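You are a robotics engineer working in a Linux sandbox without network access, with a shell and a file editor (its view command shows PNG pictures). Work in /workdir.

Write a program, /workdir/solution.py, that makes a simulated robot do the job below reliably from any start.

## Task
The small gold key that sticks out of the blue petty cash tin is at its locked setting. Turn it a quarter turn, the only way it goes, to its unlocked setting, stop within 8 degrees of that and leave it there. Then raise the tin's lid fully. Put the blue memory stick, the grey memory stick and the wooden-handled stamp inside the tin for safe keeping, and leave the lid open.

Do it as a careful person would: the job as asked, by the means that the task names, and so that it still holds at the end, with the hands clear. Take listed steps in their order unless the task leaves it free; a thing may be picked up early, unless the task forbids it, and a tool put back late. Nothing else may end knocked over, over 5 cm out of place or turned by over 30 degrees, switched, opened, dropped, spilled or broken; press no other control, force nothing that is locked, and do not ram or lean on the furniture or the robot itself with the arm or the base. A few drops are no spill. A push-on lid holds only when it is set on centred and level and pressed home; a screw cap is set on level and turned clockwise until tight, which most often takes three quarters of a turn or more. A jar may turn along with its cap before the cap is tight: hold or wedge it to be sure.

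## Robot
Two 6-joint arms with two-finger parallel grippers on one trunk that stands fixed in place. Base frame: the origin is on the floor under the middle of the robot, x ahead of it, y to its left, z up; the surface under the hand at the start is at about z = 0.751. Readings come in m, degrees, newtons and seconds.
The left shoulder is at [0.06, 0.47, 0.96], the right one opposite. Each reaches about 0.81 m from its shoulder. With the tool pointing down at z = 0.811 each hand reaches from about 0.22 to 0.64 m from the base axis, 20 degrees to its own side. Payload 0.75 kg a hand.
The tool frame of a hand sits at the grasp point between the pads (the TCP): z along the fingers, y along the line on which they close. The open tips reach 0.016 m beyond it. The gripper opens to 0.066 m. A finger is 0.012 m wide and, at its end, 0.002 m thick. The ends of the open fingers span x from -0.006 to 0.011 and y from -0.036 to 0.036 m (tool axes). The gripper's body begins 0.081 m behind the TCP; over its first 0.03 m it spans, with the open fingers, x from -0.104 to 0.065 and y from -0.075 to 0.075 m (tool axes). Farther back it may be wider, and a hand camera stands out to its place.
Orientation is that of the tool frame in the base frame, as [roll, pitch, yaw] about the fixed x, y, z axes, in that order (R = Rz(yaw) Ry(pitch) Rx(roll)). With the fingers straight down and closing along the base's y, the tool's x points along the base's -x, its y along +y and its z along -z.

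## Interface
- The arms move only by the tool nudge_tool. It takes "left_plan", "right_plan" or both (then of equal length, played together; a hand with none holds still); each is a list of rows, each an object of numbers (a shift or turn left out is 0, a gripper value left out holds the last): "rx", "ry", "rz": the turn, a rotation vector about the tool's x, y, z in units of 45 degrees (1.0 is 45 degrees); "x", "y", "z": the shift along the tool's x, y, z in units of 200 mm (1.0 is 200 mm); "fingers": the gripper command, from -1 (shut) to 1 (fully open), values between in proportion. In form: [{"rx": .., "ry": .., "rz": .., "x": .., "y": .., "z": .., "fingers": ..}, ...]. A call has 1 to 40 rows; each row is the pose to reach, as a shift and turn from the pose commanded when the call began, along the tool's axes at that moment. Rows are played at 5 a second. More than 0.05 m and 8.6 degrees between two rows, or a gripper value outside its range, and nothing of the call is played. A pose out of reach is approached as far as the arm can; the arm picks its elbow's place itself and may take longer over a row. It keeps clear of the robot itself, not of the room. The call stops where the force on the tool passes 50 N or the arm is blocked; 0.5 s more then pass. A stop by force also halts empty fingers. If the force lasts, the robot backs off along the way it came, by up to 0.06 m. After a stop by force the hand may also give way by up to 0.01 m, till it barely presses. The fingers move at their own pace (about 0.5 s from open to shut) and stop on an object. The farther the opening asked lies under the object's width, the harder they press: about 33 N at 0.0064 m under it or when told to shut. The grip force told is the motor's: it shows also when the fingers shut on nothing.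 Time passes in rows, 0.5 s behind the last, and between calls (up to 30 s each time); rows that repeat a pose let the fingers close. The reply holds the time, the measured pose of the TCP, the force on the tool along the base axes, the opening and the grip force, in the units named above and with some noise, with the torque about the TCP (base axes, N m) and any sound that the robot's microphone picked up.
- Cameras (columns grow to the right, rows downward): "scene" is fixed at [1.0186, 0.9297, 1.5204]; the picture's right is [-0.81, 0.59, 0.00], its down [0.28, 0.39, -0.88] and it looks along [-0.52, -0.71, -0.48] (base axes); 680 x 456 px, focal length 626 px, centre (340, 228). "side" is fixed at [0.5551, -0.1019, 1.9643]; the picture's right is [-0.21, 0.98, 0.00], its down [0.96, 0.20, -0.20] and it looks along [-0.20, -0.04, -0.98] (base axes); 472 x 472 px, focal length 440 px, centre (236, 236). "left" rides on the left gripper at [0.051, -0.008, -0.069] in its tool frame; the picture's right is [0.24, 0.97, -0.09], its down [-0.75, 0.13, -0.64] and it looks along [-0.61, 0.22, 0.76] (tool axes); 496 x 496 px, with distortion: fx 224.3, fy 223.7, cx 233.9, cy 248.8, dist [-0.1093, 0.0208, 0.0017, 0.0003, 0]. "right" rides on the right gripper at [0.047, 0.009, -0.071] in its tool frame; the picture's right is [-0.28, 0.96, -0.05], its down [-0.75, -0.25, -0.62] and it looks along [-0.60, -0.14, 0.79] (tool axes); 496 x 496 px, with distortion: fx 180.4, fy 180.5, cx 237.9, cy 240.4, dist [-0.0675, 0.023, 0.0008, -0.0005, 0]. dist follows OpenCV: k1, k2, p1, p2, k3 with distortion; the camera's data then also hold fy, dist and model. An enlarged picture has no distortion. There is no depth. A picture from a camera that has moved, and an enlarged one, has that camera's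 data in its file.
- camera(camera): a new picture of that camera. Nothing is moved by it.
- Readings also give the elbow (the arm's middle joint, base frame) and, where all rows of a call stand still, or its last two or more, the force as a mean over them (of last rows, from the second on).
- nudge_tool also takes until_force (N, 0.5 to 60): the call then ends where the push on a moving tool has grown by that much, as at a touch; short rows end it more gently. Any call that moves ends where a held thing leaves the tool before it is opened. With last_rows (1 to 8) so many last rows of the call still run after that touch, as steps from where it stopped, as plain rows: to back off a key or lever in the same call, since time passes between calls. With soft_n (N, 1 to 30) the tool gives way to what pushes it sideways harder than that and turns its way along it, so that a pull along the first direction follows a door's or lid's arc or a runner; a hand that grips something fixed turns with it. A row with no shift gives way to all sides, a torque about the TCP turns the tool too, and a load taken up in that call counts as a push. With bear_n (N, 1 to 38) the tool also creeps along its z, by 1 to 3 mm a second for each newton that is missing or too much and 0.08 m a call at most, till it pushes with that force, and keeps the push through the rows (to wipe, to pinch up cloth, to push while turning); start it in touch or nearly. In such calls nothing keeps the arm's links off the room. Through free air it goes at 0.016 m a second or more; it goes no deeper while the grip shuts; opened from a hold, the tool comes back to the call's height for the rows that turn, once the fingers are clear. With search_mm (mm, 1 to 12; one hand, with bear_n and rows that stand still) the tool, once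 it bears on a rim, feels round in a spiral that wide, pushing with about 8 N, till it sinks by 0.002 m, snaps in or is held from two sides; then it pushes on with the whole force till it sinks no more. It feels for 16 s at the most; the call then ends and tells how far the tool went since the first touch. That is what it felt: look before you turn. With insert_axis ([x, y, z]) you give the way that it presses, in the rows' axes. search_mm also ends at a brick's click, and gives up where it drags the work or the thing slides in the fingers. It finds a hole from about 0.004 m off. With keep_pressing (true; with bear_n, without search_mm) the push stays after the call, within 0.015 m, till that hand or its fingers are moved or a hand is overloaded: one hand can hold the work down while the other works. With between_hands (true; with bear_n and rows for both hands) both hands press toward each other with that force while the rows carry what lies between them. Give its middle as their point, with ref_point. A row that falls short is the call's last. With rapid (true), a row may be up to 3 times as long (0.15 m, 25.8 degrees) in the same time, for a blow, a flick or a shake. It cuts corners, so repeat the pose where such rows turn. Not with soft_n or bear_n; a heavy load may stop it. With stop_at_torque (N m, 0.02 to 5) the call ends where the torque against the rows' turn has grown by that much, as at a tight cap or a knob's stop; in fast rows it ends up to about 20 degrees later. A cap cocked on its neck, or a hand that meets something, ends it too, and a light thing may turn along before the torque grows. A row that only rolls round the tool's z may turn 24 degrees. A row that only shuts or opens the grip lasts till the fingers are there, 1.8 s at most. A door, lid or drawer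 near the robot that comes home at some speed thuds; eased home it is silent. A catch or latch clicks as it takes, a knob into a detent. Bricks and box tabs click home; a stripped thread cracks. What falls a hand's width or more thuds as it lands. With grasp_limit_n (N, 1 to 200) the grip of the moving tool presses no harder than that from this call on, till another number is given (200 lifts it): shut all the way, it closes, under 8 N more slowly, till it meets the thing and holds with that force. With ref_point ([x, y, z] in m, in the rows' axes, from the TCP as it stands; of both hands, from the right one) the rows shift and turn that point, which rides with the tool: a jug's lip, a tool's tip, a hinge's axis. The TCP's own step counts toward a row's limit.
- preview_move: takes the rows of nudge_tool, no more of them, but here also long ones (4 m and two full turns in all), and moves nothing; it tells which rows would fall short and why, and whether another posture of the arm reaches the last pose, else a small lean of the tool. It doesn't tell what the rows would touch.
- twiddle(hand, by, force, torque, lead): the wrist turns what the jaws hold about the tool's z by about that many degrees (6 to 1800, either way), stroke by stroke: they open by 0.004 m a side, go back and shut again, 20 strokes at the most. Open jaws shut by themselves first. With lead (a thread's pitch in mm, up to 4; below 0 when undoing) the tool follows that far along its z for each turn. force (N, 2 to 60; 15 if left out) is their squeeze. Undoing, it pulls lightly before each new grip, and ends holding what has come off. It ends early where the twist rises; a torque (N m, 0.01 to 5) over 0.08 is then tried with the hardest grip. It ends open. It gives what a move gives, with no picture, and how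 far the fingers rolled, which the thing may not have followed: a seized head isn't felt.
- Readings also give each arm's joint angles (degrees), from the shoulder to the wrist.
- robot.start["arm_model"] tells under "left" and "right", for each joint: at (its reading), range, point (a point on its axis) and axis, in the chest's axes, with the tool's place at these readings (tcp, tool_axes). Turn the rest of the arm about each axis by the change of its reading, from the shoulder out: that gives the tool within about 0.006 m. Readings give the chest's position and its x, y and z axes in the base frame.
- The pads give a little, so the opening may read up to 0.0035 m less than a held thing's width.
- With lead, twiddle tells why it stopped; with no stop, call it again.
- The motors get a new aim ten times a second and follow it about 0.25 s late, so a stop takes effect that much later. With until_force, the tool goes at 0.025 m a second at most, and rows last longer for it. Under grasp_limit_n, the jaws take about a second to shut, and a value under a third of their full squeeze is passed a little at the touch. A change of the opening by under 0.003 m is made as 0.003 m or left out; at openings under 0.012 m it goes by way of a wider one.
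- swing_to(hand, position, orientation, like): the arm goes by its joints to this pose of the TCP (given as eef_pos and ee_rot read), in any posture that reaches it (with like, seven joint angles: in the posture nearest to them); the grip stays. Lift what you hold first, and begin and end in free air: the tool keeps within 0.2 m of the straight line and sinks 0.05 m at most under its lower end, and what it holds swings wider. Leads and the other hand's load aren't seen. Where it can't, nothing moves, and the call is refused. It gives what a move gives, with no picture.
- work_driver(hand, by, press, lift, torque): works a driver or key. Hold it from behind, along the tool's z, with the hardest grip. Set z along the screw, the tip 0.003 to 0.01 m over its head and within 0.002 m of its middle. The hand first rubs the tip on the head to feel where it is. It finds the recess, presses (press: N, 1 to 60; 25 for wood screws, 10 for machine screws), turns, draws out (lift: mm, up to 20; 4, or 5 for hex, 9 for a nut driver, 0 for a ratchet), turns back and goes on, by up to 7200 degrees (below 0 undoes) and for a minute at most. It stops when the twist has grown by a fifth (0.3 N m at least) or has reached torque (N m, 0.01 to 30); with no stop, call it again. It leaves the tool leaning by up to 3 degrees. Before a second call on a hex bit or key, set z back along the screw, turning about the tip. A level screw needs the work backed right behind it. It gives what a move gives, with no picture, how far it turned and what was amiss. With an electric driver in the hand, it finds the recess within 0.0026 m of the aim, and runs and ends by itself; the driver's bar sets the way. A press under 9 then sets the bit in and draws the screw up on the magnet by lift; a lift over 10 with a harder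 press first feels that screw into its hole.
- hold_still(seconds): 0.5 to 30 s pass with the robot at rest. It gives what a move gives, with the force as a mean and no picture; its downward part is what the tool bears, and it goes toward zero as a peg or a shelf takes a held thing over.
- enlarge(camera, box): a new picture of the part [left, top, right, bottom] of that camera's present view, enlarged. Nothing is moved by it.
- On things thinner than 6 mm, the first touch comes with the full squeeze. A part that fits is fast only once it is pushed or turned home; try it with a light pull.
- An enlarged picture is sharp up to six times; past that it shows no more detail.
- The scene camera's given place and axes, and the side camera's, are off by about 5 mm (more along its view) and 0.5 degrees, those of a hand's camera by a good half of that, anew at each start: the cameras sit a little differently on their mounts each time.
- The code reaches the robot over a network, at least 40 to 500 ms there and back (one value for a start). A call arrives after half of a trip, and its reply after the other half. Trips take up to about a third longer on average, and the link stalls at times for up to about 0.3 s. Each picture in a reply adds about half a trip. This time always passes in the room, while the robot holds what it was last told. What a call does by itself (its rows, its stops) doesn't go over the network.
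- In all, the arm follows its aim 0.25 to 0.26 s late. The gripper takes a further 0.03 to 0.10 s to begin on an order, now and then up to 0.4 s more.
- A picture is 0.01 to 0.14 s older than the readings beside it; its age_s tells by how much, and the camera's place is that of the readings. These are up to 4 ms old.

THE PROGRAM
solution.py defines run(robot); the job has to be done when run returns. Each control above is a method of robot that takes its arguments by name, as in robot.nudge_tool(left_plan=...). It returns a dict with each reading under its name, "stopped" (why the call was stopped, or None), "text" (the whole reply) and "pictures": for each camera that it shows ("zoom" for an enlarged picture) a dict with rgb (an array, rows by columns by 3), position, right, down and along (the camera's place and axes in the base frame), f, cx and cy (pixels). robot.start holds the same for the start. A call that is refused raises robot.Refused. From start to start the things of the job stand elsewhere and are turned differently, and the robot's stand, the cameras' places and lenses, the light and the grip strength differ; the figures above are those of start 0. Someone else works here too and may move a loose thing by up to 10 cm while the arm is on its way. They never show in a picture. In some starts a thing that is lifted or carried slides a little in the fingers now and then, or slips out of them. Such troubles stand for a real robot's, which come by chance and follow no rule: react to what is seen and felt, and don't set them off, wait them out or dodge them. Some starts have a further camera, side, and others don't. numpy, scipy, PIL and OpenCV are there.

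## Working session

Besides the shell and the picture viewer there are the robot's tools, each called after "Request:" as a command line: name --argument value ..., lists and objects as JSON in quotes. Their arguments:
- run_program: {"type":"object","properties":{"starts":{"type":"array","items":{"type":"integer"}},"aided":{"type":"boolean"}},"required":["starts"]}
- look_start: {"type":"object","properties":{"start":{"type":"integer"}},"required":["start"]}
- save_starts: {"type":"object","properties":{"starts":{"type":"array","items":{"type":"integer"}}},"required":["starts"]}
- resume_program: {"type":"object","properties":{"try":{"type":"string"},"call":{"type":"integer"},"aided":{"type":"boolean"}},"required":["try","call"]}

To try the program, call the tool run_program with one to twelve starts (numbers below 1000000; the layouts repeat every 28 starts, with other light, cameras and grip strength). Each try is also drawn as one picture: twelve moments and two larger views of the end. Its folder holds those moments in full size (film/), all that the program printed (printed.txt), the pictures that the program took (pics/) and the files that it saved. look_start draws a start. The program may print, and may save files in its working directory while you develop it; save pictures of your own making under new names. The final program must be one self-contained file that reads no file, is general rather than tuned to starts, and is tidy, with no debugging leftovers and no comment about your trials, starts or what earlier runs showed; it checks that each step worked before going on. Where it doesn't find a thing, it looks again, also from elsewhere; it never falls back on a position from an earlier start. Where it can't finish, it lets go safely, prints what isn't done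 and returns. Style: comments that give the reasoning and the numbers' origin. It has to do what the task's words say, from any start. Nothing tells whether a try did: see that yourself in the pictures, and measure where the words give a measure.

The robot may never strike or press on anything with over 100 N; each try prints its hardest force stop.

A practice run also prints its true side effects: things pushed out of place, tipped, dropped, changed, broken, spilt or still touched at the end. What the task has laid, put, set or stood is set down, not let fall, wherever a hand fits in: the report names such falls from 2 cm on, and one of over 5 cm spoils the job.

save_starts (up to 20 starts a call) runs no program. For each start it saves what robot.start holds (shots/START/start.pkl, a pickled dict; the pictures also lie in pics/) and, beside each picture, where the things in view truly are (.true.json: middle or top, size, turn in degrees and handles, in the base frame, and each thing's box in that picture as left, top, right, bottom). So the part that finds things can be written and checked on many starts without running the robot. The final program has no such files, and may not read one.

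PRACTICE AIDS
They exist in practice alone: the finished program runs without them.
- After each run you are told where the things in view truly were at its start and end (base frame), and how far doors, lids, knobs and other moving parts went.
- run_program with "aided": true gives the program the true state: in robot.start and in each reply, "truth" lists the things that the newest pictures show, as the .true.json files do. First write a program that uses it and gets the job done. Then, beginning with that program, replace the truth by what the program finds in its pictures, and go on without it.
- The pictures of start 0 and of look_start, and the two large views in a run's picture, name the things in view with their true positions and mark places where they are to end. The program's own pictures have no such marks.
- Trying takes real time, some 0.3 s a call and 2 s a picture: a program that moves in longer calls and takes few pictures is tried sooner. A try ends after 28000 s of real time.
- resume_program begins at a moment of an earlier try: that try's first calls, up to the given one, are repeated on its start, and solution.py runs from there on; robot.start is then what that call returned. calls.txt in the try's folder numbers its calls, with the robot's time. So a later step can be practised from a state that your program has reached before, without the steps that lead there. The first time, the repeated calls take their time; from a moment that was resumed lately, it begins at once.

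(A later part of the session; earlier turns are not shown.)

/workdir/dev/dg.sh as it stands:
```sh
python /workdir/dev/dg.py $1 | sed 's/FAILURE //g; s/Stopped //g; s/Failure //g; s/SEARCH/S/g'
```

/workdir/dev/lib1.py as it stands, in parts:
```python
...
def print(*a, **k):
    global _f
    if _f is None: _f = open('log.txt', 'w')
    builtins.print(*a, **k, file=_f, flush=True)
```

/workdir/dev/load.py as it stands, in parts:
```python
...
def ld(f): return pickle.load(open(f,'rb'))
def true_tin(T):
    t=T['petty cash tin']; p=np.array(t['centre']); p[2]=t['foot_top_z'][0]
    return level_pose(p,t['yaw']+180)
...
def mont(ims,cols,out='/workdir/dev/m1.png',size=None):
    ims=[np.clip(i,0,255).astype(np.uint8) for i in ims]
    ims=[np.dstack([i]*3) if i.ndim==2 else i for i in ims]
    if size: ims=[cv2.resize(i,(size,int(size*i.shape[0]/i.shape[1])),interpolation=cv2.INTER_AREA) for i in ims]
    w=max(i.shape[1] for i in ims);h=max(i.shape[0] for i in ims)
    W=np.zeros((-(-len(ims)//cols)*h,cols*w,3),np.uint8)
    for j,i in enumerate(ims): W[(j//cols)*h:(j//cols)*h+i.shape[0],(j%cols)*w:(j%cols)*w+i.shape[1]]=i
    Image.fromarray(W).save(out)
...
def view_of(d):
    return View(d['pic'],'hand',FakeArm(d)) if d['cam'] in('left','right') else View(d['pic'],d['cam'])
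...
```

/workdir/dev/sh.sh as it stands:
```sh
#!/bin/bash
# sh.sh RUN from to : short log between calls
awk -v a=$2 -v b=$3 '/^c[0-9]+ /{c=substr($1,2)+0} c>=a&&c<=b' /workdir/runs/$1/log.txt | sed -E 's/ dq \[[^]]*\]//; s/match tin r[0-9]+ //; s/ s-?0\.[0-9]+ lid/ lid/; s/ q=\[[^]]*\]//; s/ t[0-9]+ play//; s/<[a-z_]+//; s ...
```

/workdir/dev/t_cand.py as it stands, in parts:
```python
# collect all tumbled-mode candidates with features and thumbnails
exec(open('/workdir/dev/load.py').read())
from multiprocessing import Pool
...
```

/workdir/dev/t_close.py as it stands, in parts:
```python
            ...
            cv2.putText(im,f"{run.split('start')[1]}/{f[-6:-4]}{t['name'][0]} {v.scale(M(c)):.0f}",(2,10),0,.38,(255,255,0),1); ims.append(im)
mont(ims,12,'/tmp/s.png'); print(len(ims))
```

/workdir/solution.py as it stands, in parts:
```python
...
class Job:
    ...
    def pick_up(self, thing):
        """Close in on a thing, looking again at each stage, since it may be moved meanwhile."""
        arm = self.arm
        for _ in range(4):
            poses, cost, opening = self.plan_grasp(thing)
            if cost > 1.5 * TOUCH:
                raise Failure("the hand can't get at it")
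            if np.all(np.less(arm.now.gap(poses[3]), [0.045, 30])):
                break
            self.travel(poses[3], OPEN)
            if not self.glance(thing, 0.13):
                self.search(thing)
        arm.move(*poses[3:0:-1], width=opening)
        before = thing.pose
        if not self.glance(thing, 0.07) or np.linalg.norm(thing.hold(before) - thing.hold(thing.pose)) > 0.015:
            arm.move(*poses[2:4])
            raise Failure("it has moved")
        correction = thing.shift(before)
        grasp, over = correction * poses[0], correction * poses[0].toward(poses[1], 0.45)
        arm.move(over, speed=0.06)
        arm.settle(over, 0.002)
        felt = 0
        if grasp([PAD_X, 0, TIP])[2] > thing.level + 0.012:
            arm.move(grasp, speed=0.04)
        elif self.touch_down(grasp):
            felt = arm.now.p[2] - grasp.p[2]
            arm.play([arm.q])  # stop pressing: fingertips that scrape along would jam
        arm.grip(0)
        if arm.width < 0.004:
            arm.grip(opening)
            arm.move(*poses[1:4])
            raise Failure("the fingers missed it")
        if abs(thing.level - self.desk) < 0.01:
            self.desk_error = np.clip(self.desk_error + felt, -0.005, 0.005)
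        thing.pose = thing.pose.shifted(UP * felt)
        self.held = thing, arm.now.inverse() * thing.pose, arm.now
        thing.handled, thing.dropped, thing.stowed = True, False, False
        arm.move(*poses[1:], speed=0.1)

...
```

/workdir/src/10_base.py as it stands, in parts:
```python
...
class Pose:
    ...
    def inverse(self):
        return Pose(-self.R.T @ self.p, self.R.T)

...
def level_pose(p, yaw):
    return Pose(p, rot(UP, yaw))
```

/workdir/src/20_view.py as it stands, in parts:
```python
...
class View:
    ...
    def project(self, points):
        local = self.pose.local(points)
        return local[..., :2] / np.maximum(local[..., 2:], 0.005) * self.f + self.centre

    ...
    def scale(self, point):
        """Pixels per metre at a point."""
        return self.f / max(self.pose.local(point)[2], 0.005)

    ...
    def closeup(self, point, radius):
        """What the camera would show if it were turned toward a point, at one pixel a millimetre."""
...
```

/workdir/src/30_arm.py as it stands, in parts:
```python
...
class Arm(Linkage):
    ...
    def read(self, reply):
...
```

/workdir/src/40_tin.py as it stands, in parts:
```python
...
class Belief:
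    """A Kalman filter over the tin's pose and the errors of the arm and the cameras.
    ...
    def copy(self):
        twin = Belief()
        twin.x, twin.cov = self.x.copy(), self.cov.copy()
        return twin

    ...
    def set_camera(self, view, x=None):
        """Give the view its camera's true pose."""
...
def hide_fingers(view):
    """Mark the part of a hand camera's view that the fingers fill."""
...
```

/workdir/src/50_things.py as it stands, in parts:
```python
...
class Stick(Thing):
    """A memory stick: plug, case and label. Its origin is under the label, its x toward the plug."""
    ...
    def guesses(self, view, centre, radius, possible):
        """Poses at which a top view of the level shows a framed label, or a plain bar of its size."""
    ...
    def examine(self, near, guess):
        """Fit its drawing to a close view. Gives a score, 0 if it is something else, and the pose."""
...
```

Request:
run_program --starts '[0,22,46,9]' --aided true

```text
start 0: the program ran to its end; ended at 409 s after 193 calls; force stops 0; side effects: backup stick was dropped, not set down; archive stick was dropped, not set down; stamp was dropped, not set down; backup memory stick was let fall 9 cm into its place; archive memory stick was let fall 15 cm into its place; paid stamp was let fall 10 cm into its place; picture: runs/050_start0/film.png
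truly, at the start (base frame, m): petty cash tin lock middle [0.529, 0.09, 0.889], turned to 0.0 degrees (shut 0.0, open 90.0); petty cash tin lid middle [0.535, 0.02, 0.931], turned to -0.0 degrees (shut 0.0, open 105.0); backup memory stick middle [0.429, 0.224, 0.755], turned 93.0 degrees; archive memory stick middle [0.678, 0.212, 0.755], turned 91.0 degrees; petty cash tin middle [0.535, 0.017, 0.881], turned -174.0 degrees; paid stamp middle [0.303, 0.22, 0.79], turned 86.0 degrees; petty cash key middle [0.527, 0.108, 0.888], turned -174.0 degrees; laptop lid middle [0.553, -0.583, 0.876], turned to 116.3 degrees (shut 0.0, open 116.0)
truly, at the end (base frame, m): petty cash tin lock middle [0.525, 0.088, 0.887], turned to 89.6 degrees (shut 0.0, open 90.0); petty cash tin lid middle [0.547, -0.114, 0.989], turned to 105.0 degrees (shut 0.0, open 105.0); backup memory stick middle [0.435, 0.014, 0.863], turned 166.0 degrees; cash box top [0.532, 0.015, 0.859], turned -174.0 degrees; archive memory stick middle [0.636, 0.292, 0.755], turned 56.0 degrees; petty cash tin middle [0.532, 0.015, 0.881], turned -174.0 degrees; paid stamp middle [0.518, -0.031, 0.875], turned -42.0 degrees; petty cash key middle [0.522, 0.105, 0.888], turned 12.0 degrees; coin middle [0.565, 0.044, 0.86], turned -127.0 degrees; coin middle [0.455, -0.021, 0.86], turned -111.0 degrees; coin middle [0.574, -0.002, 0.86], turned 108.0 degrees; coin middle [0.482, -0.024, 0.86], turned -152.0 degrees; coin middle [0.548, -0.016, 0.86], turned 151.0 degrees; ream of paper middle [0.532, 0.002, 0.829], turned -175.0 degrees; coin middle [0.607, -0.004, 0.86], turned 61.0 degrees; lid middle [0.819, 0.279, 0.961], turned 144.0 degrees
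truly, parts that move: petty cash tin lock turns from 0 (shut) to 90 (open) degrees: 0 at the start, 0 to 90 on the way, 89.6 at the end; petty cash tin lid turns from 0 (shut) to 105 (open) degrees: -0 at the start, -0 to 105 on the way, 105 at the end; laptop lid turns from 0 (shut) to 116 (open) degrees: 116.3 at the start, 116.3 to 116.3 on the way, 116.3 at the end; calculator equals key slides from 0 (shut) to 2 (open) mm: -0 at the start, -0 to -0 on the way, -0 at the end
Leaving the blue memory stick: it couldn't be put in.
Leaving the grey memory stick: it couldn't be put in.
Leaving the stamp: it couldn't be put in.
Not done: setting the blue memory stick down in the tin.
Not done: setting the grey memory stick down in the tin.
Not done: setting the stamp down in the tin.

start 22: the program ran to its end; ended at 327 s after 167 calls; force stops 0; side effects: backup stick was dropped, not set down; archive stick was dropped, not set down; stamp was dropped, not set down; backup memory stick was let fall 10 cm into its place; archive memory stick was let fall 5 cm into its place; paid stamp was let fall 7 cm into its place; picture: runs/050_start22/film.png
truly, at the start (base frame, m): petty cash tin lock middle [0.495, 0.075, 0.885], turned to 0.0 degrees (shut 0.0, open 90.0); petty cash tin lid middle [0.483, 0.005, 0.927], turned to -0.0 degrees (shut 0.0, open 105.0); backup memory stick middle [0.387, 0.142, 0.751], turned 80.0 degrees; archive memory stick middle [0.657, 0.149, 0.751], turned 91.0 degrees; petty cash tin middle [0.482, 0.003, 0.877], turned 171.0 degrees; paid stamp middle [0.336, 0.257, 0.786], turned 23.0 degrees; laptop lid middle [0.42, -0.63, 0.872], turned to 116.3 degrees (shut 0.0, open 116.0); petty cash key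 middle [0.497, 0.093, 0.884], turned 171.0 degrees
truly, at the end (base frame, m): petty cash tin lock middle [0.498, 0.067, 0.883], turned to 90.0 degrees (shut 0.0, open 90.0); petty cash tin lid middle [0.461, -0.134, 0.985], turned to 105.0 degrees (shut 0.0, open 105.0); backup memory stick middle [0.495, 0.038, 0.86], turned -163.0 degrees; archive memory stick middle [0.492, -0.019, 0.86], turned -144.0 degrees; petty cash tin middle [0.484, -0.006, 0.877], turned 170.0 degrees; paid stamp middle [0.422, -0.025, 0.871], turned 24.0 degrees; petty cash key middle [0.5, 0.084, 0.884], turned -5.0 degrees; coin middle [0.518, -0.032, 0.856], turned 92.0 degrees; coin middle [0.472, -0.036, 0.856], turned 139.0 degrees; laptop lid middle [0.42, -0.63, 0.872], turned to 116.3 degrees (shut 0.0, open 116.0); coin middle [0.55, -0.045, 0.856], turned 45.0 degrees; ream of paper middle [0.472, -0.047, 0.825], turned 178.0 degrees; lid middle [0.87, 0.232, 0.957], turned 81.0 degrees; ream of paper middle [0.472, -0.047, 0.773], turned 176.0 degrees
truly, parts that move: petty cash tin lock turns from 0 (shut) to 90 (open) degrees: 0 at the start, 0 to 90 on the way, 90 at the end; petty cash tin lid turns from 0 (shut) to 105 (open) degrees: -0 at the start, -0 to 105 on the way, 105 at the end; laptop lid turns from 0 (shut) to 116 (open) degrees: 116.3 at the start, 116.3 to 116.3 on the way, 116.3 at the end; calculator power-off key slides from 0 (shut) to 2 (open) mm: -0 at the start, -0 to -0 on the way, -0 at the end
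Leaving the blue memory stick: it couldn't be put in.
Not done: setting the blue memory stick down in the tin.

start 46: the program ran to its end; ended at 473 s after 191 calls; force stops 0; side effects: backup stick was dropped, not set down; archive stick was dropped, not set down; archive memory stick was let fall 18 cm into its place; picture: runs/050_start46/film.png
truly, at the start (base frame, m): petty cash tin lock middle [0.525, -0.349, 0.894], turned to 0.0 degrees (shut 0.0, open 90.0); petty cash tin lid middle [0.52, -0.42, 0.936], turned to -0.0 degrees (shut 0.0, open 105.0); backup memory stick middle [0.447, -0.249, 0.759], turned 85.0 degrees; archive memory stick middle [0.697, -0.294, 0.759], turned 89.0 degrees; petty cash tin middle [0.52, -0.422, 0.886], turned 176.0 degrees; paid stamp middle [0.371, -0.281, 0.794], turned -124.0 degrees; petty cash key middle [0.526, -0.331, 0.892], turned 176.0 degrees
truly, at the end (base frame, m): petty cash tin lock middle [0.524, -0.372, 0.892], turned to 90.0 degrees (shut 0.0, open 90.0); petty cash tin lid middle [0.537, -0.576, 0.994], turned to 105.0 degrees (shut 0.0, open 105.0); backup memory stick middle [0.615, -0.192, 0.759], turned -12.0 degrees; cash box top [0.528, -0.446, 0.863], turned -176.0 degrees; archive memory stick middle [0.617, -0.269, 0.759], turned -39.0 degrees; petty cash tin middle [0.528, -0.446, 0.886], turned -176.0 degrees; paid stamp middle [0.471, -0.448, 0.904], turned -36.0 degrees; petty cash key middle [0.521, -0.355, 0.892], turned 12.0 degrees; coin middle [0.445, -0.42, 0.864], turned 12.0 degrees; coin middle [0.487, -0.422, 0.864], turned -35.0 degrees; coin middle [0.519, -0.415, 0.864], turned -82.0 degrees; coin middle [0.563, -0.418, 0.864], turned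 -129.0 degrees; coin middle [0.606, -0.41, 0.864], turned -176.0 degrees; coin middle [0.45, -0.477, 0.864], turned -113.0 degrees; coin middle [0.526, -0.473, 0.864], turned 153.0 degrees; coin middle [0.57, -0.465, 0.864], turned 106.0 degrees
truly, parts that move: petty cash tin lock turns from 0 (shut) to 90 (open) degrees: 0 at the start, 0 to 90 on the way, 90 at the end; petty cash tin lid turns from 0 (shut) to 105 (open) degrees: -0 at the start, -0 to 105 on the way, 105 at the end; calculator equals key slides from 0 (shut) to 2 (open) mm: -0 at the start, -0 to -0 on the way, -0 at the end
Leaving the blue memory stick: it couldn't be put in.
Leaving the grey memory stick: it couldn't be put in.
Not done: setting the blue memory stick down in the tin.
Not done: setting the grey memory stick down in the tin.

start 9: the program ran to its end; ended at 362 s after 164 calls; force stops 0; side effects: backup stick was dropped, not set down; archive stick was dropped, not set down; stamp was dropped, not set down; backup memory stick was let fall 12 cm into its place; archive memory stick was let fall 18 cm into its place; paid stamp was let fall 6 cm into its place; picture: runs/050_start9/film.png
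truly, at the start (base frame, m): petty cash tin lock middle [0.438, 0.062, 0.881], turned to 0.0 degrees (shut 0.0, open 90.0); petty cash tin lid middle [0.442, -0.009, 0.923], turned to -0.0 degrees (shut 0.0, open 105.0); backup memory stick middle [0.355, 0.141, 0.746], turned 93.0 degrees; archive memory stick middle [0.606, 0.174, 0.746], turned 92.0 degrees; petty cash tin middle [0.442, -0.011, 0.873], turned -177.0 degrees; paid stamp middle [0.304, 0.214, 0.781], turned 108.0 degrees; petty cash key middle [0.437, 0.08, 0.879], turned -177.0 degrees; laptop lid middle [0.496, -0.616, 0.868], turned to 116.3 degrees (shut 0.0, open 116.0)
truly, at the end (base frame, m): petty cash tin lock middle [0.439, 0.059, 0.879], turned to 90.0 degrees (shut 0.0, open 90.0); petty cash tin lid middle [0.447, -0.145, 0.981], turned to 105.0 degrees (shut 0.0, open 105.0); backup memory stick middle [0.367, 0.032, 0.856], turned -142.0 degrees; archive memory stick middle [0.625, 0.131, 0.751], turned -104.0 degrees; petty cash tin middle [0.441, -0.015, 0.873], turned -177.0 degrees; paid stamp middle [0.384, -0.017, 0.89], turned 163.0 degrees; petty cash key middle [0.436, 0.076, 0.879], turned 14.0 degrees; coin middle [0.438, -0.041, 0.851], turned 152.0 degrees; coin middle [0.482, -0.034, 0.851], turned 105.0 degrees; coin middle [0.408, -0.05, 0.851], turned -157.0 degrees; coin middle [0.515, -0.038, 0.851], turned 58.0 degrees; ream of paper middle [0.457, -0.032, 0.82], turned -173.0 degrees; lid middle [0.751, 0.247, 0.952], turned 115.0 degrees; laptop lid middle [0.496, -0.616, 0.868], turned to 116.3 degrees (shut 0.0, open 116.0); ream of paper middle [0.457, -0.032, 0.768], turned -175.0 degrees; water bottle middle [0.751, 0.247, 0.849], turned 115.0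 degrees
truly, parts that move: petty cash tin lock turns from 0 (shut) to 90 (open) degrees: 0 at the start, 0 to 90 on the way, 90 at the end; petty cash tin lid turns from 0 (shut) to 105 (open) degrees: -0 at the start, -0 to 105 on the way, 105 at the end; laptop lid turns from 0 (shut) to 116 (open) degrees: 116.3 at the start, 116.3 to 116.3 on the way, 116.3 at the end; calculator divide key slides from 0 (shut) to 2 (open) mm: -0 at the start, -0 to -0 on the way, -0 at the end
Leaving the blue memory stick: it couldn't be put in.
Leaving the grey memory stick: it couldn't be put in.
Not done: setting the blue memory stick down in the tin.
Not done: setting the grey memory stick down in the tin.
```

```bash
cd /workdir && cat src/*.py dev/hooks.py > solution.py; sh dev/dg.sh 050 | sed "s/the hand can't get at it/CANT/g; s/it has moved/MOVED/g; s/the fingers missed it/MISS/g; s/it couldn't be put in/GIVEUP/g; s/<<c/</g; s/>>/>/g"
```

```text
start0 K2/0.0k0 T-.11 K41/30.8k0 T.32 K103/89.5k0 L8/7.4 w13 b0 b0 w17 P2 <c51 thud> <54 DROP1.0> S b32 b33 b27 <64 MOVED> S b32 b36 <71 MOVED> S b32 b35 <86 MISS> S b32 b34 <93 MOVED> S b33 b32 <108 MISS> S b32 b34 <123 MISS> <123 GIVEUP> g11 g0 w17 P1 <c139 thud> <142 DROP0.0> S S g187 <147 CANT> S g187 <149 CANT> S g186 <151 CANT> S g186 <153 CANT> S g186 <155 CANT> S g187 <157 CANT> <157 GIVEUP> S s0 s0 w28 P0 <172 DROP1.0> S s102 <175 CANT> S s102 <177 CANT> S s101 <179 CANT> S s102 <181 CANT> S s102 <183 CANT> S s102 <185 CANT> <185 GIVEUP> K100/89.6k0 END t 408.9 calls 193 pics 52
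start22 lowq(,0.54) lowq(,0.54) lowq(,0.54) K10/0.0k0 T-.01 K50/39.7k0 T.35 K102/90.0k0 L9/7.8 w13 b6 b3 w17 P2 <c53 thud> <56 DROP1.0> S S S S b186 <65 CANT> S b186 <67 CANT> S b186 <69 CANT> S b186 <71 CANT> S b186 <73 CANT> S b186 <75 CANT> <75 GIVEUP> g3 g1 w17 P2 <c90 thud> <93 DROP1.0> S g41 g52 w17 P1 s0 s0 w27 P0 <131 DROP1.0> S s43 s41 w30 P6 lowq(c151,0.41) K101/90.0k0 END t 326.9 calls 167 pics 38
start46 K2/0.0k1 T-.11 K40/42.2k0 T.37 K99/90.0k0 L9/7.8 w12 b1 b0 w17 P1 <63 DROP0.6> S S b2 b0 <73 MOVED> S b2 b0 <80 MOVED> S b2 b0 <87 MOVED> S b2 b0 <94 MOVED> S b2 b0 <101 MOVED> S b2 b0 <108 MOVED> <108 GIVEUP> g14 g4 w17 P2 <c125 thud> <128 DROP0.3> S S g219 <133 CANT> S g224 <135 CANT> S g179 <137 CANT> S g180 <139 CANT> S g182 <141 CANT> S g183 <143 CANT> <143 GIVEUP> s0 s0 w27 P0 w29 <156 DROP0.6> S s0 s0 w27 P0 S K99/90.0k0 END t 472.4 calls 191 pics 52
start9 K2/0.0k1 T-.11 K47/40.2k0 T.26 K101/90.0k0 L9/7.9 w13 b2 b4 b2 w17 P1 <c55 thud> <58 DROP1.0> S S S S b201 <67 CANT> S b202 <69 CANT> S b203 <71 CANT> S b203 <73 CANT> S b202 <75 CANT> S b202 <77 CANT> <77 GIVEUP> g6 g1 w17 P1 <c94 thud> <97 DROP0.0> S g205 <100 CANT> S S g200 <104 CANT> S S g199 <108 CANT> S S g197 <112 CANT> S S g196 <116 CANT> S S g197 <120 CANT> <120 GIVEUP> s0 s0 w28 P0 <133 DROP1.0> S s0 s0 w27 P0 K95/90.0k0 END t 361.9 calls 164 pics 45
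```

```bash
cd /workdir && f(){ sh dev/sh.sh $1 $2 $3 | grep -E "PIC|spot [bg]|grasp|FAIL|grip|$4" | cut -c1-140; echo; }; f 050_start0 56 86 xx; f 050_start0 143 147 xx;  f 050_start46 64 73 xx; f 050_start46 129 137 xx; f 050_start9 98 104 xx
```

```text
c57 PIC v13 hand search
spot blue True [0.438 0.02 0.856] z0 0.852 yaw 78 up 1.0 sc [0.53] TRUE [0.435 0.017 0.863] z0 0.859 yaw 165.0 tilt 91
grasp blue cost 32.2 open 0.034 [0.435 0.015 0.87 ] z[ 0.1 -0.1 -0.99] y[ 0.99 -0.09 0.1 ]
c59 PIC v14 hand glance
spot blue True [0.436 0.01 0.856] z0 0.852 yaw -104 up 1.0 sc [0.6] TRUE [0.435 0.017 0.863] z0 0.859 yaw 165.0 tilt 91
grasp blue cost 33.0 open 0.034 [0.434 0.013 0.873] z[ 0.28 0.17 -0.94] y[-0.91 0.36 -0.21]
c61 PIC v15 hand glance
spot blue True [0.435 0.01 0.856] z0 0.852 yaw -104 up 1.0 sc [0.58, 0.58, 0.59] TRUE [0.435 0.017 0.863] z0 0.859 yaw 165.0 tilt 91
grasp blue cost 27.2 open 0.034 [0.433 0.015 0.872] z[ 0.21 0.09 -0.97] y[-0.98 -0.01 -0.21]
c63 PIC v16 hand glance
spot blue False sc [] TRUE [0.437 0.014 0.863] z0 0.859 yaw 166.0 tilt 91
FAILURE Failure it has moved
c66 PIC v17 hand search
spot blue True [0.439 0.02 0.856] z0 0.852 yaw 77 up 1.0 sc [0.56] TRUE [0.437 0.014 0.863] z0 0.859 yaw 166.0 tilt 91
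grasp blue cost 32.5 open 0.034 [0.434 0.017 0.873] z[ 0.19 -0.19 -0.96] y[ 0.97 -0.1 0.21]
c68 PIC v18 hand glance
spot blue True [0.44 0.02 0.856] z0 0.852 yaw 78 up 1.0 sc [0.59] TRUE [0.437 0.014 0.863] z0 0.859 yaw 166.0 tilt 91
grasp blue cost 36.2 open 0.034 [0.436 0.013 0.872] z[ 0.21 -0.02 -0.98] y[ 0.97 -0.09 0.21]
c70 PIC v19 hand glance
spot blue False sc [] TRUE [0.437 0.014 0.863] z0 0.859 yaw 166.0 tilt 91
FAILURE Failure it has moved
c73 PIC v20 hand search
spot blue True [0.438 0.021 0.856] z0 0.852 yaw 77 up 1.0 sc [0.52] TRUE [0.436 0.014 0.863] z0 0.859 yaw 166.0 tilt 91
grasp blue cost 32.4 open 0.034 [0.434 0.019 0.873] z[ 0.17 -0.28 -0.94] y[ 0.97 -0.11 0.21]
c75 PIC v21 hand glance
spot blue True [0.44 0.019 0.856] z0 0.852 yaw 77 up 1.0 sc [0.62] TRUE [0.436 0.014 0.863] z0 0.859 yaw 166.0 tilt 91
grasp blue cost 35.0 open 0.034 [0.436 0.02 0.874] z[ 0.2 -0.42 -0.89] y[0.98 0.02 0.21]
c77 PIC v22 hand glance
spot blue True [0.441 0.02 0.856] z0 0.852 yaw 75 up 1.0 sc [0.68, 0.56] TRUE [0.436 0.014 0.863] z0 0.859 yaw 166.0 tilt 91
c84 grip (0,) w=0.0 p=[0.4482 0.0209 0.8999] F=[-4. 4. -3.]
c85 grip (0.034,) w=0.0339 p=[0.4481 0.0207 0.8999] F=[-2. 0. 0.]
FAILURE Failure the fingers missed it

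c143 grip (0.03,) w=0.03 p=[0.6626 0.2277 0.9445] F=[18. -8. 5.]
c145 PIC v34 hand search
spot grey False sc [0.36, 0.36] TRUE [0.636 0.292 0.755] z0 0.751 yaw 56.0 tilt 90
c147 PIC v35 hand search
spot grey True [0.903 0.3 0.753] z0 0.749 yaw 93 up 1.0 sc [0.55] TRUE [0.636 0.292 0.755] z0 0.751 yaw 56.0 tilt 90
grasp grey cost 186.8 open 0.034 [0.902 0.295 0.768] z[ 0.11 -0.08 -0.99] y[0.99 0.05 0.1 ]
FAILURE Failure the hand can't get at it

c64 grip (0.03,) w=0.0301 p=[ 0.4892 -0.3616 0.9896] F=[-17. -0. -6.]
c66 PIC v14 hand search
spot blue False sc [0.45, 0.38] TRUE [ 0.615 -0.192 0.759] z0 0.755 yaw -12.0 tilt 90
c68 PIC v15 hand search
spot blue True [ 0.609 -0.183 0.763] z0 0.759 yaw -101 up 1.0 sc [1.05, 1.05, 0.42] TRUE [ 0.615 -0.192 0.759] z0 0.755 yaw -12.0 tilt 90
grasp blue cost 1.9 open 0.034 [ 0.61 -0.182 0.777] z[ 0.08 0.41 -0.91] y[-0.98 0.2 0. ]
c70 PIC v16 hand glance
spot blue True [ 0.611 -0.184 0.763] z0 0.759 yaw -102 up 1.0 sc [0.99, 0.99, 0.98] TRUE [ 0.615 -0.192 0.759] z0 0.755 yaw -12.0 tilt 90
grasp blue cost 0.0 open 0.034 [ 0.611 -0.183 0.777] z[ 0.09 0.41 -0.91] y[-0.98 0.2 0. ]
c72 PIC v17 hand glance
spot blue False sc [] TRUE [ 0.615 -0.192 0.759] z0 0.755 yaw -12.0 tilt 90
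FAILURE Failure it has moved

c129 grip (0.03,) w=0.0301 p=[ 0.6248 -0.3273 0.9631] F=[20. 8. -0.]
c131 PIC v35 hand search
spot grey False sc [0.47] TRUE [ 0.617 -0.269 0.759] z0 0.755 yaw -39.0 tilt 90
c133 PIC v36 hand search
spot grey True [ 0.842 -0.586 0.762] z0 0.758 yaw 25 up 1.0 sc [0.55, 0.4, 0.58] TRUE [ 0.617 -0.269 0.759] z0 0.755 yaw -39.0 tilt 90
grasp grey cost 218.8 open 0.034 [ 0.84 -0.582 0.78 ] z[-0.21 -0.41 -0.89] y[ 0.61 -0.76 0.21]
FAILURE Failure the hand can't get at it
c135 PIC v37 hand search
spot grey True [ 0.838 -0.585 0.762] z0 0.758 yaw 23 up 1.0 sc [0.36, 0.55, 0.36, 0.55, 0.39, 0.61, 0.57] TRUE [ 0.617 -0.269 0.759] z0 0.75
grasp grey cost 223.6 open 0.034 [ 0.836 -0.581 0.78 ] z[-0.22 -0.4 -0.89] y[ 0.59 -0.78 0.21]
FAILURE Failure the hand can't get at it
c137 PIC v38 hand search
spot grey True [ 0.989 -0.306 0.762] z0 0.758 yaw 80 up 1.0 sc [0.37, 0.39, 0.37, 0.54, 0.61, 0.4] TRUE [ 0.617 -0.269 0.759] z0 0.755 yaw -
grasp grey cost 179.4 open 0.034 [ 0.986 -0.311 0.777] z[ 0.09 -0.1 -0.99] y[ 0.98 -0.17 0.1 ]
FAILURE Failure the hand can't get at it

c98 grip (0.03,) w=0.03 p=[0.6054 0.1686 0.9461] F=[-14. 9. -4.]
c100 PIC v25 hand search
spot grey True [0.813 0.224 0.745] z0 0.741 yaw 80 up 1.0 sc [0.39, 0.4, 0.56, 0.37] TRUE [0.625 0.131 0.751] z0 0.742 yaw -104.0 tilt 90
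grasp grey cost 204.8 open 0.034 [0.814 0.218 0.76 ] z[-0.12 -0.07 -0.99] y[ 0.98 -0.17 -0.1 ]
FAILURE Failure the hand can't get at it
c102 PIC v26 hand search
spot grey False sc [0.42, 0.38, 0.47, 0.45, 0.42, 0.37, 0.46] TRUE [0.625 0.131 0.751] z0 0.742 yaw -104.0 tilt 90
c104 PIC v27 hand search
spot grey True [0.826 0.234 0.745] z0 0.741 yaw 78 up 1.0 sc [0.36, 0.56, 0.55] TRUE [0.625 0.131 0.751] z0 0.742 yaw -104.0 tilt 90
grasp grey cost 200.4 open 0.034 [0.826 0.228 0.76 ] z[-0.12 -0.06 -0.99] y[ 0.97 -0.21 -0.1 ]
FAILURE Failure the hand can't get at it
```

```bash
cd /workdir && cat > dev/t_look.py <<'E'
exec(open('/workdir/dev/load.py').read())
ims=[];cl=[]
for a in sys.argv[2:]:
    s,n=a[:-1].split('/'); d=ld(f'/workdir/runs/{sys.argv[1]}_start{s}/v{n}.pkl')
    b=Belief(); b.x=d['x']; v=b.set_camera(view_of(d)); hide_fingers(v); M=b.tin*true_tin(d['truth']).inverse()
    t=d['truth'][dict(a='archive memory stick',b='backup memory stick',s='paid stamp')[a[-1]]]; c=M(t['centre'])
    im=np.clip(v.rgb,0,255).astype(np.uint8).copy(); im[v.hidden]|=np.uint8([96,0,0]); cv2.circle(im,tuple(int(x) for x in v.project(c)),int(.04*v.scale(c)),(255,0,255),1); cv2.putText(im,a,(2,25),0,1,(255,0,255),2); ims.append(im)
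    w=copy.copy(v); w.light,w.blue,w.warm=np.moveaxis(v.rgb,2,0); n=w.closeup(c,.055); cl.append(np.dstack([n.light,n.blue,n.warm]))
    if a[-1]!='s':
        K=Stick('s',a[-1]=='b'); K.tumbled=True; g=level_pose(c-[0,0,c[2]-M([0,0,t['foot_top_z'][0]])[2]],t['yaw']+90)
        sc,p=K.examine(v.closeup(g.p,.055),g); near=[round(K.examine(v.closeup(x.p,.055),x)[0],2) for x in K.guesses(v,g.p,.25,lambda P:True) if np.linalg.norm(x.p-g.p)<.02]
        print(a,t['foot_top_z'],round(sc,2),'R L bl g cs G B al v dl dc n',np.round(np.array(K.dbg,float),2),np.array(near))
mont(ims+cl,len(ims),'/tmp/s.png',220)
E
OMP_NUM_THREADS=1 python dev/t_look.py 050 0/16b 0/34a 0/35a 46/17b 46/35a 46/36a 9/25a
```

```text
0/16b [0.859, 0.867] 0 R L bl g cs G B al v dl dc n [  0.09  -0.09   0.26   0.2    0.26   0.19   1.     0.53   0.82   0.14   0.07 309.  ] [0 0]
0/34a [0.751, 0.759] 0 R L bl g cs G B al v dl dc n nan []
0/35a [0.751, 0.759] 0 R L bl g cs G B al v dl dc n nan []
46/17b [0.755, 0.763] 0.98 R L bl g cs G B al v dl dc n [  0.73  -0.     0.27   0.05   0.1    0.     1.     0.41   1.    -0.32   0.39 305.  ] [0.97 0.98 0.98]
46/35a [0.755, 0.763] 0.47 R L bl g cs G B al v dl dc n [  0.46  -0.02   0.01   0.03   0.07  -0.     0.     0.44   1.    -0.18   0.01 343.  ] [0.47]
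46/36a [0.755, 0.763] 0 R L bl g cs G B al v dl dc n nan []
9/25a [0.742, 0.76] 0 R L bl g cs G B al v dl dc n [  0.18  -0.04  -0.     0.05   0.06  -0.     0.     0.15   1.    -0.08   0.01 295.  ] []
```

View /tmp/s.png

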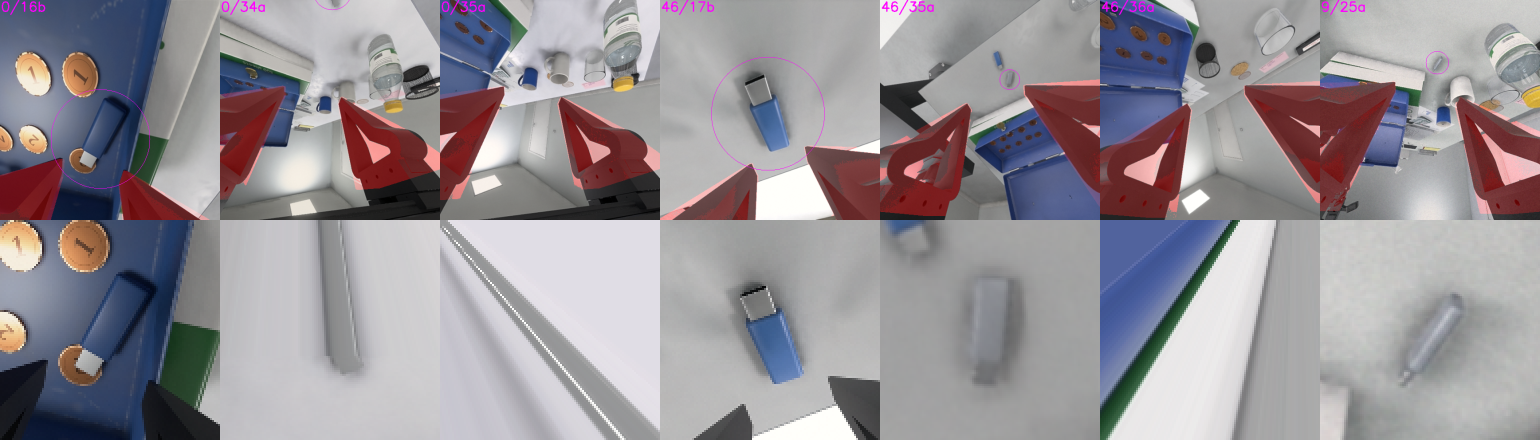

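```bash
cd /workdir && f(){ sh dev/sh.sh $1 $2 $3 | grep -E "spot $4.* True|DROP|grip|set_down|touch|!!" | sed 's/sc \[.*\] TRUE/T/; s/err=.*d F/F/' | cut -c1-150; echo; }; f 050_start9 128 158 st; f 050_start22 94 114 gr | grep -v touch
```

```text
c128 grip (0,) w=0.0281 p=[0.3048 0.2137 0.8019] F=[-2. 1. 6.]
DROP stamp 1.0 0
c131 grip (0.045,) w=0.0448 p=[ 0.3828 -0.0163 0.9929] F=[ 0. -2. 2.]
c133 grip (0,) w=0.0 p=[ 0.3826 -0.018 0.9878] F=[-12. 19. -5.]
FAILURE Stopped DROP1.0
c134 grip (0.03,) w=0.03 p=[ 0.3826 -0.018 0.9877] F=[ 2. -3. 2.]
spot stamp True [ 0.408 -0.055 0.885] z0 0.846 yaw -60 up 1.0 T [ 0.407 -0.054 0.891] z0 0.852 yaw 124.0 tilt 0
spot stamp True [ 0.41 -0.054 0.885] z0 0.846 yaw -58 up 1.0 T [ 0.407 -0.054 0.891] z0 0.852 yaw 124.0 tilt 0
spot stamp True [ 0.409 -0.055 0.885] z0 0.846 yaw -56 up 1.0 T [ 0.407 -0.054 0.891] z0 0.852 yaw 124.0 tilt 0
c144 grip (0,) w=0.0266 p=[ 0.4098 -0.0604 0.907 ] F=[ 16. -17. 12.]
c148 set_down n=4 p=[ 0.386 -0.019 0.928] F=[ 1. -2. 6.] w=0.0266
c149 touch_down n=2 p=[ 0.387 -0.02 0.916] F=[ 1. -2. 6.] w=0.0266
c150 touch_down n=1 p=[ 0.387 -0.02 0.913] F=[ 4. -6. 5.] w=0.0266
c151 touch_down n=1 p=[ 0.386 -0.021 0.909] F=[ 1. -3. 6.] w=0.0266
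c152 touch_down n=1 p=[ 0.386 -0.021 0.907] F=[-2. 0. 5.] w=0.0266
c153 touch_down n=1 p=[ 0.388 -0.022 0.906] F=[ 3. -3. 9.] w=0.0266
c154 grip (0.0406,) w=0.0403 p=[ 0.3878 -0.0216 0.9061] F=[-2. 2. -1.]
c155 set_down n=6 p=[ 0.386 -0.019 0.991] F=[ 0. -1. -8.] w=0.0403
c156 grip (0.066,) w=0.0659 p=[ 0.386 -0.0197 0.9948] F=[-2. 2. -9.]
spot stamp True [ 0.385 -0.016 0.885] z0 0.846 yaw -20 up 1.0 T [ 0.384 -0.017 0.89 ] z0 0.85 yaw 163.0 tilt 3

c94 grip (0.03,) w=0.0301 p=[0.4679 0.006 0.9852] F=[-18. 18. -8.]
spot grey True [ 0.569 -0.015 0.856] z0 0.852 yaw 119 up 1.0 T [ 0.562 -0.015 0.86 ] z0 0.854 yaw -151.0 tilt 88
spot grey True [ 0.57 -0.014 0.856] z0 0.852 yaw -62 up 1.0 T [ 0.562 -0.015 0.86 ] z0 0.854 yaw -151.0 tilt 88
spot grey True [ 0.571 -0.014 0.856] z0 0.852 yaw -62 up 1.0 T [ 0.562 -0.015 0.86 ] z0 0.854 yaw -151.0 tilt 88
c107 grip (0,) w=0.017 p=[ 0.5613 -0.0095 0.875 ] F=[ 27. -26. 2.]
c111 set_down n=4 p=[ 0.491 -0.013 0.893] F=[ 3. -5. 6.] w=0.017
```

```bash
cd /workdir && grep -v "^ *j.belief\|array(" dev/e16.py | cut -c1-220 | tail -32; sh dev/sh.sh 046_start25 0 60 | grep -v touch_down | sed 's/err=.*d F/F/' | cut -c1-160 | head -30; grep -n "!!" -A3 runs/045_start25/log.txt runs/044_start25/log.txt runs/047_start25/log.txt 2>/dev/null | cut -c1-200; ls runs | grep start25
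```

```text
def run(robot):
    j = resumed(robot); arm = j.arm
    def show(tag):
        j.picture('hand', arm.now([PAD_X,0,TIP]), 0.035); t = _S['truth'].get('backup memory stick'); print(tag, arm.now.p.round(4), arm.width, t['centre'], t['yaw'], t['tilt'], t['foot_top_z'], _S['t'])
    show('start')
    robot.hold_still(seconds=4); show('later')
    j.picture('side', arm.now([PAD_X,0,TIP]), 0.05); j.picture('scene', arm.now([PAD_X,0,TIP]), 0.05)
c2 PIC v01 hand show
c4 PIC v02 hand show
c5 PIC v03 side
c6 PIC v04 scene
END t 113.9 calls 6 pics 4
runs/047_start25/log.txt:84:!! nudge_tool stopped in row 7 (left hand): the held thing left the tool; the commanded pose is now the measured one []
runs/047_start25/log.txt-85-FAILURE Stopped stopped in row 7 (left hand): the held thing left the tool; the commanded pose is now the measured one
runs/047_start25/log.txt-86-c60 grip (0.03,) w=0.03 gf=0.0 p=[0.41 0.1159 0.8712] F=[ 2. -1. 1.]
runs/047_start25/log.txt-87-c62 t93 play travel<look_from n=21 p=[0.465 0.17 1.089] err=[-1. 0. 1.5] 0.4d q=[ 33. 29. 44. 8. 101. -52.] F=[-10. 8. -11.] w=0.066 gf=0.1 tw=-0.02
043_start25
046_start25
047_start25
049_start25
```

```bash
cd /workdir && sed -n 60,113p src/10_base.py && cat dev/t_plan.py | head -30
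```

```text
def heading(v):
    return np.degrees(np.arctan2(v[1], v[0]))


def wrap(angle, period=360.0):
    return (angle + period / 2) % period - period / 2


def box_corners(low, high):
    return np.array([[x, y, z] for x in (low[0], high[0]) for y in (low[1], high[1])
                     for z in (low[2], high[2])], float)


def box_distance(points, low, high):
    """How far points lie outside a box; below zero inside it."""
    beyond = np.maximum(low - points, points - high)
    return np.linalg.norm(np.maximum(beyond, 0), axis=-1) + np.minimum(beyond.max(-1), 0)


class Pose:
    """A place and axes; calling it takes points from its own axes to the outer ones."""

    def __init__(self, p, R):
        self.p, self.R = np.array(p, float), np.array(R, float)

    def __call__(self, points):
        return np.asarray(points, float) @ self.R.T + self.p

    def __mul__(self, other):
        return Pose(self(other.p), self.R @ other.R)

    def inverse(self):
        return Pose(-self.R.T @ self.p, self.R.T)

    def local(self, points):
        return (np.asarray(points, float) - self.p) @ self.R

    def shifted(self, by):
        return Pose(self.p + by, self.R)

    def toward(self, other, part):
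        return Pose(self.p + (other.p - self.p) * part,
                    turn(rotvec(other.R @ self.R.T) * part) @ self.R)

    def gap(self, other):
        """Distance and angle to another pose."""
        return np.linalg.norm(other.p - self.p), np.linalg.norm(rotvec(other.R @ self.R.T))


def level_pose(p, yaw):
    return Pose(p, rot(UP, yaw))


exec(open('/workdir/dev/load.py').read())
import os
from multiprocessing import Pool
def setup(s):
    st,T=shot(s); t=true_tin(T)
    class Rb: start=st
    j=Job(Rb); j.belief.x[6:10]=[*t.p,heading(t.R[:,0])]
    f=f'/workdir/dev/reams{s}.pkl'
    if not os.path.exists(f):
        v=View(st['pictures']['scene'],'scene'); b,q=j.belief.match(v,tin_edges,14); b.set_camera(v); r=b.tin.inverse()*find_reams(v,b); pickle.dump((r.p,r.R),open(f,'wb'))
    j.reams=j.belief.tin*Pose(*ld(f))
    for th,n,dy in zip(j.things,('backup memory stick','archive memory stick','paid stamp'),(90,90,0)):
        x=T[n]; th.pose=level_pose([*x['centre'][:2],j.desk],x['yaw']+dy)*level_pose([-.006*(dy>0),0,0],0)
    j.arm=min(j.arms,key=lambda a:j.plan_key(a)[1]); return j
def describe(j,th,poses,cost,opening):
    g=poses[0]; y=g.R[:,1]
    return f" | {th.name[:4]} c{cost:.0f} o{opening*1000:.0f} p{np.degrees(np.arcsin(-g.R[2,0])):.0f} l{np.degrees(np.arcsin(y[2])):.0f} y{wrap(heading(y)-heading(th.pose.R[:,0])):.0f} r{j.arm.room(j.arm.solve(poses)):.0f}"
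def one(s):
    t0=time.time(); j=setup(s); hand,c=j.plan_key(j.arm); o=f"{s:2d} {j.arm.side[0]} key{c:.0f}{hand if c>1 else ''} {time.time()-t0:.0f}s"
    j.belief.x[11]=105
    for th in j.things:
        t0=time.time(); poses,cost,opening=j.plan_grasp(th); o+=describe(j,th,poses,cost,opening)
        j.held=th,poses[0].inverse()*th.pose,poses[0]; j.arm.width=min(opening-th.SPARE+.003,.054)
        p,c=j.plan_place(); th.stowed=True; th.pose=p*j.held[1]; j.held=None
        o+=f" > c{c:.0f} {(j.belief.tin.local(th.middle())[:2]*1000).round().astype(int)} t{np.degrees(np.arccos(min(th.pose.R[2,2],1))):.0f} {time.time()-t0:.0f}s"
    return o
if __name__=='__main__':
    for o in Pool(2).map(one,[int(a) for a in sys.argv[1:]] or range(28)): print(' '.join(o.split()))
```

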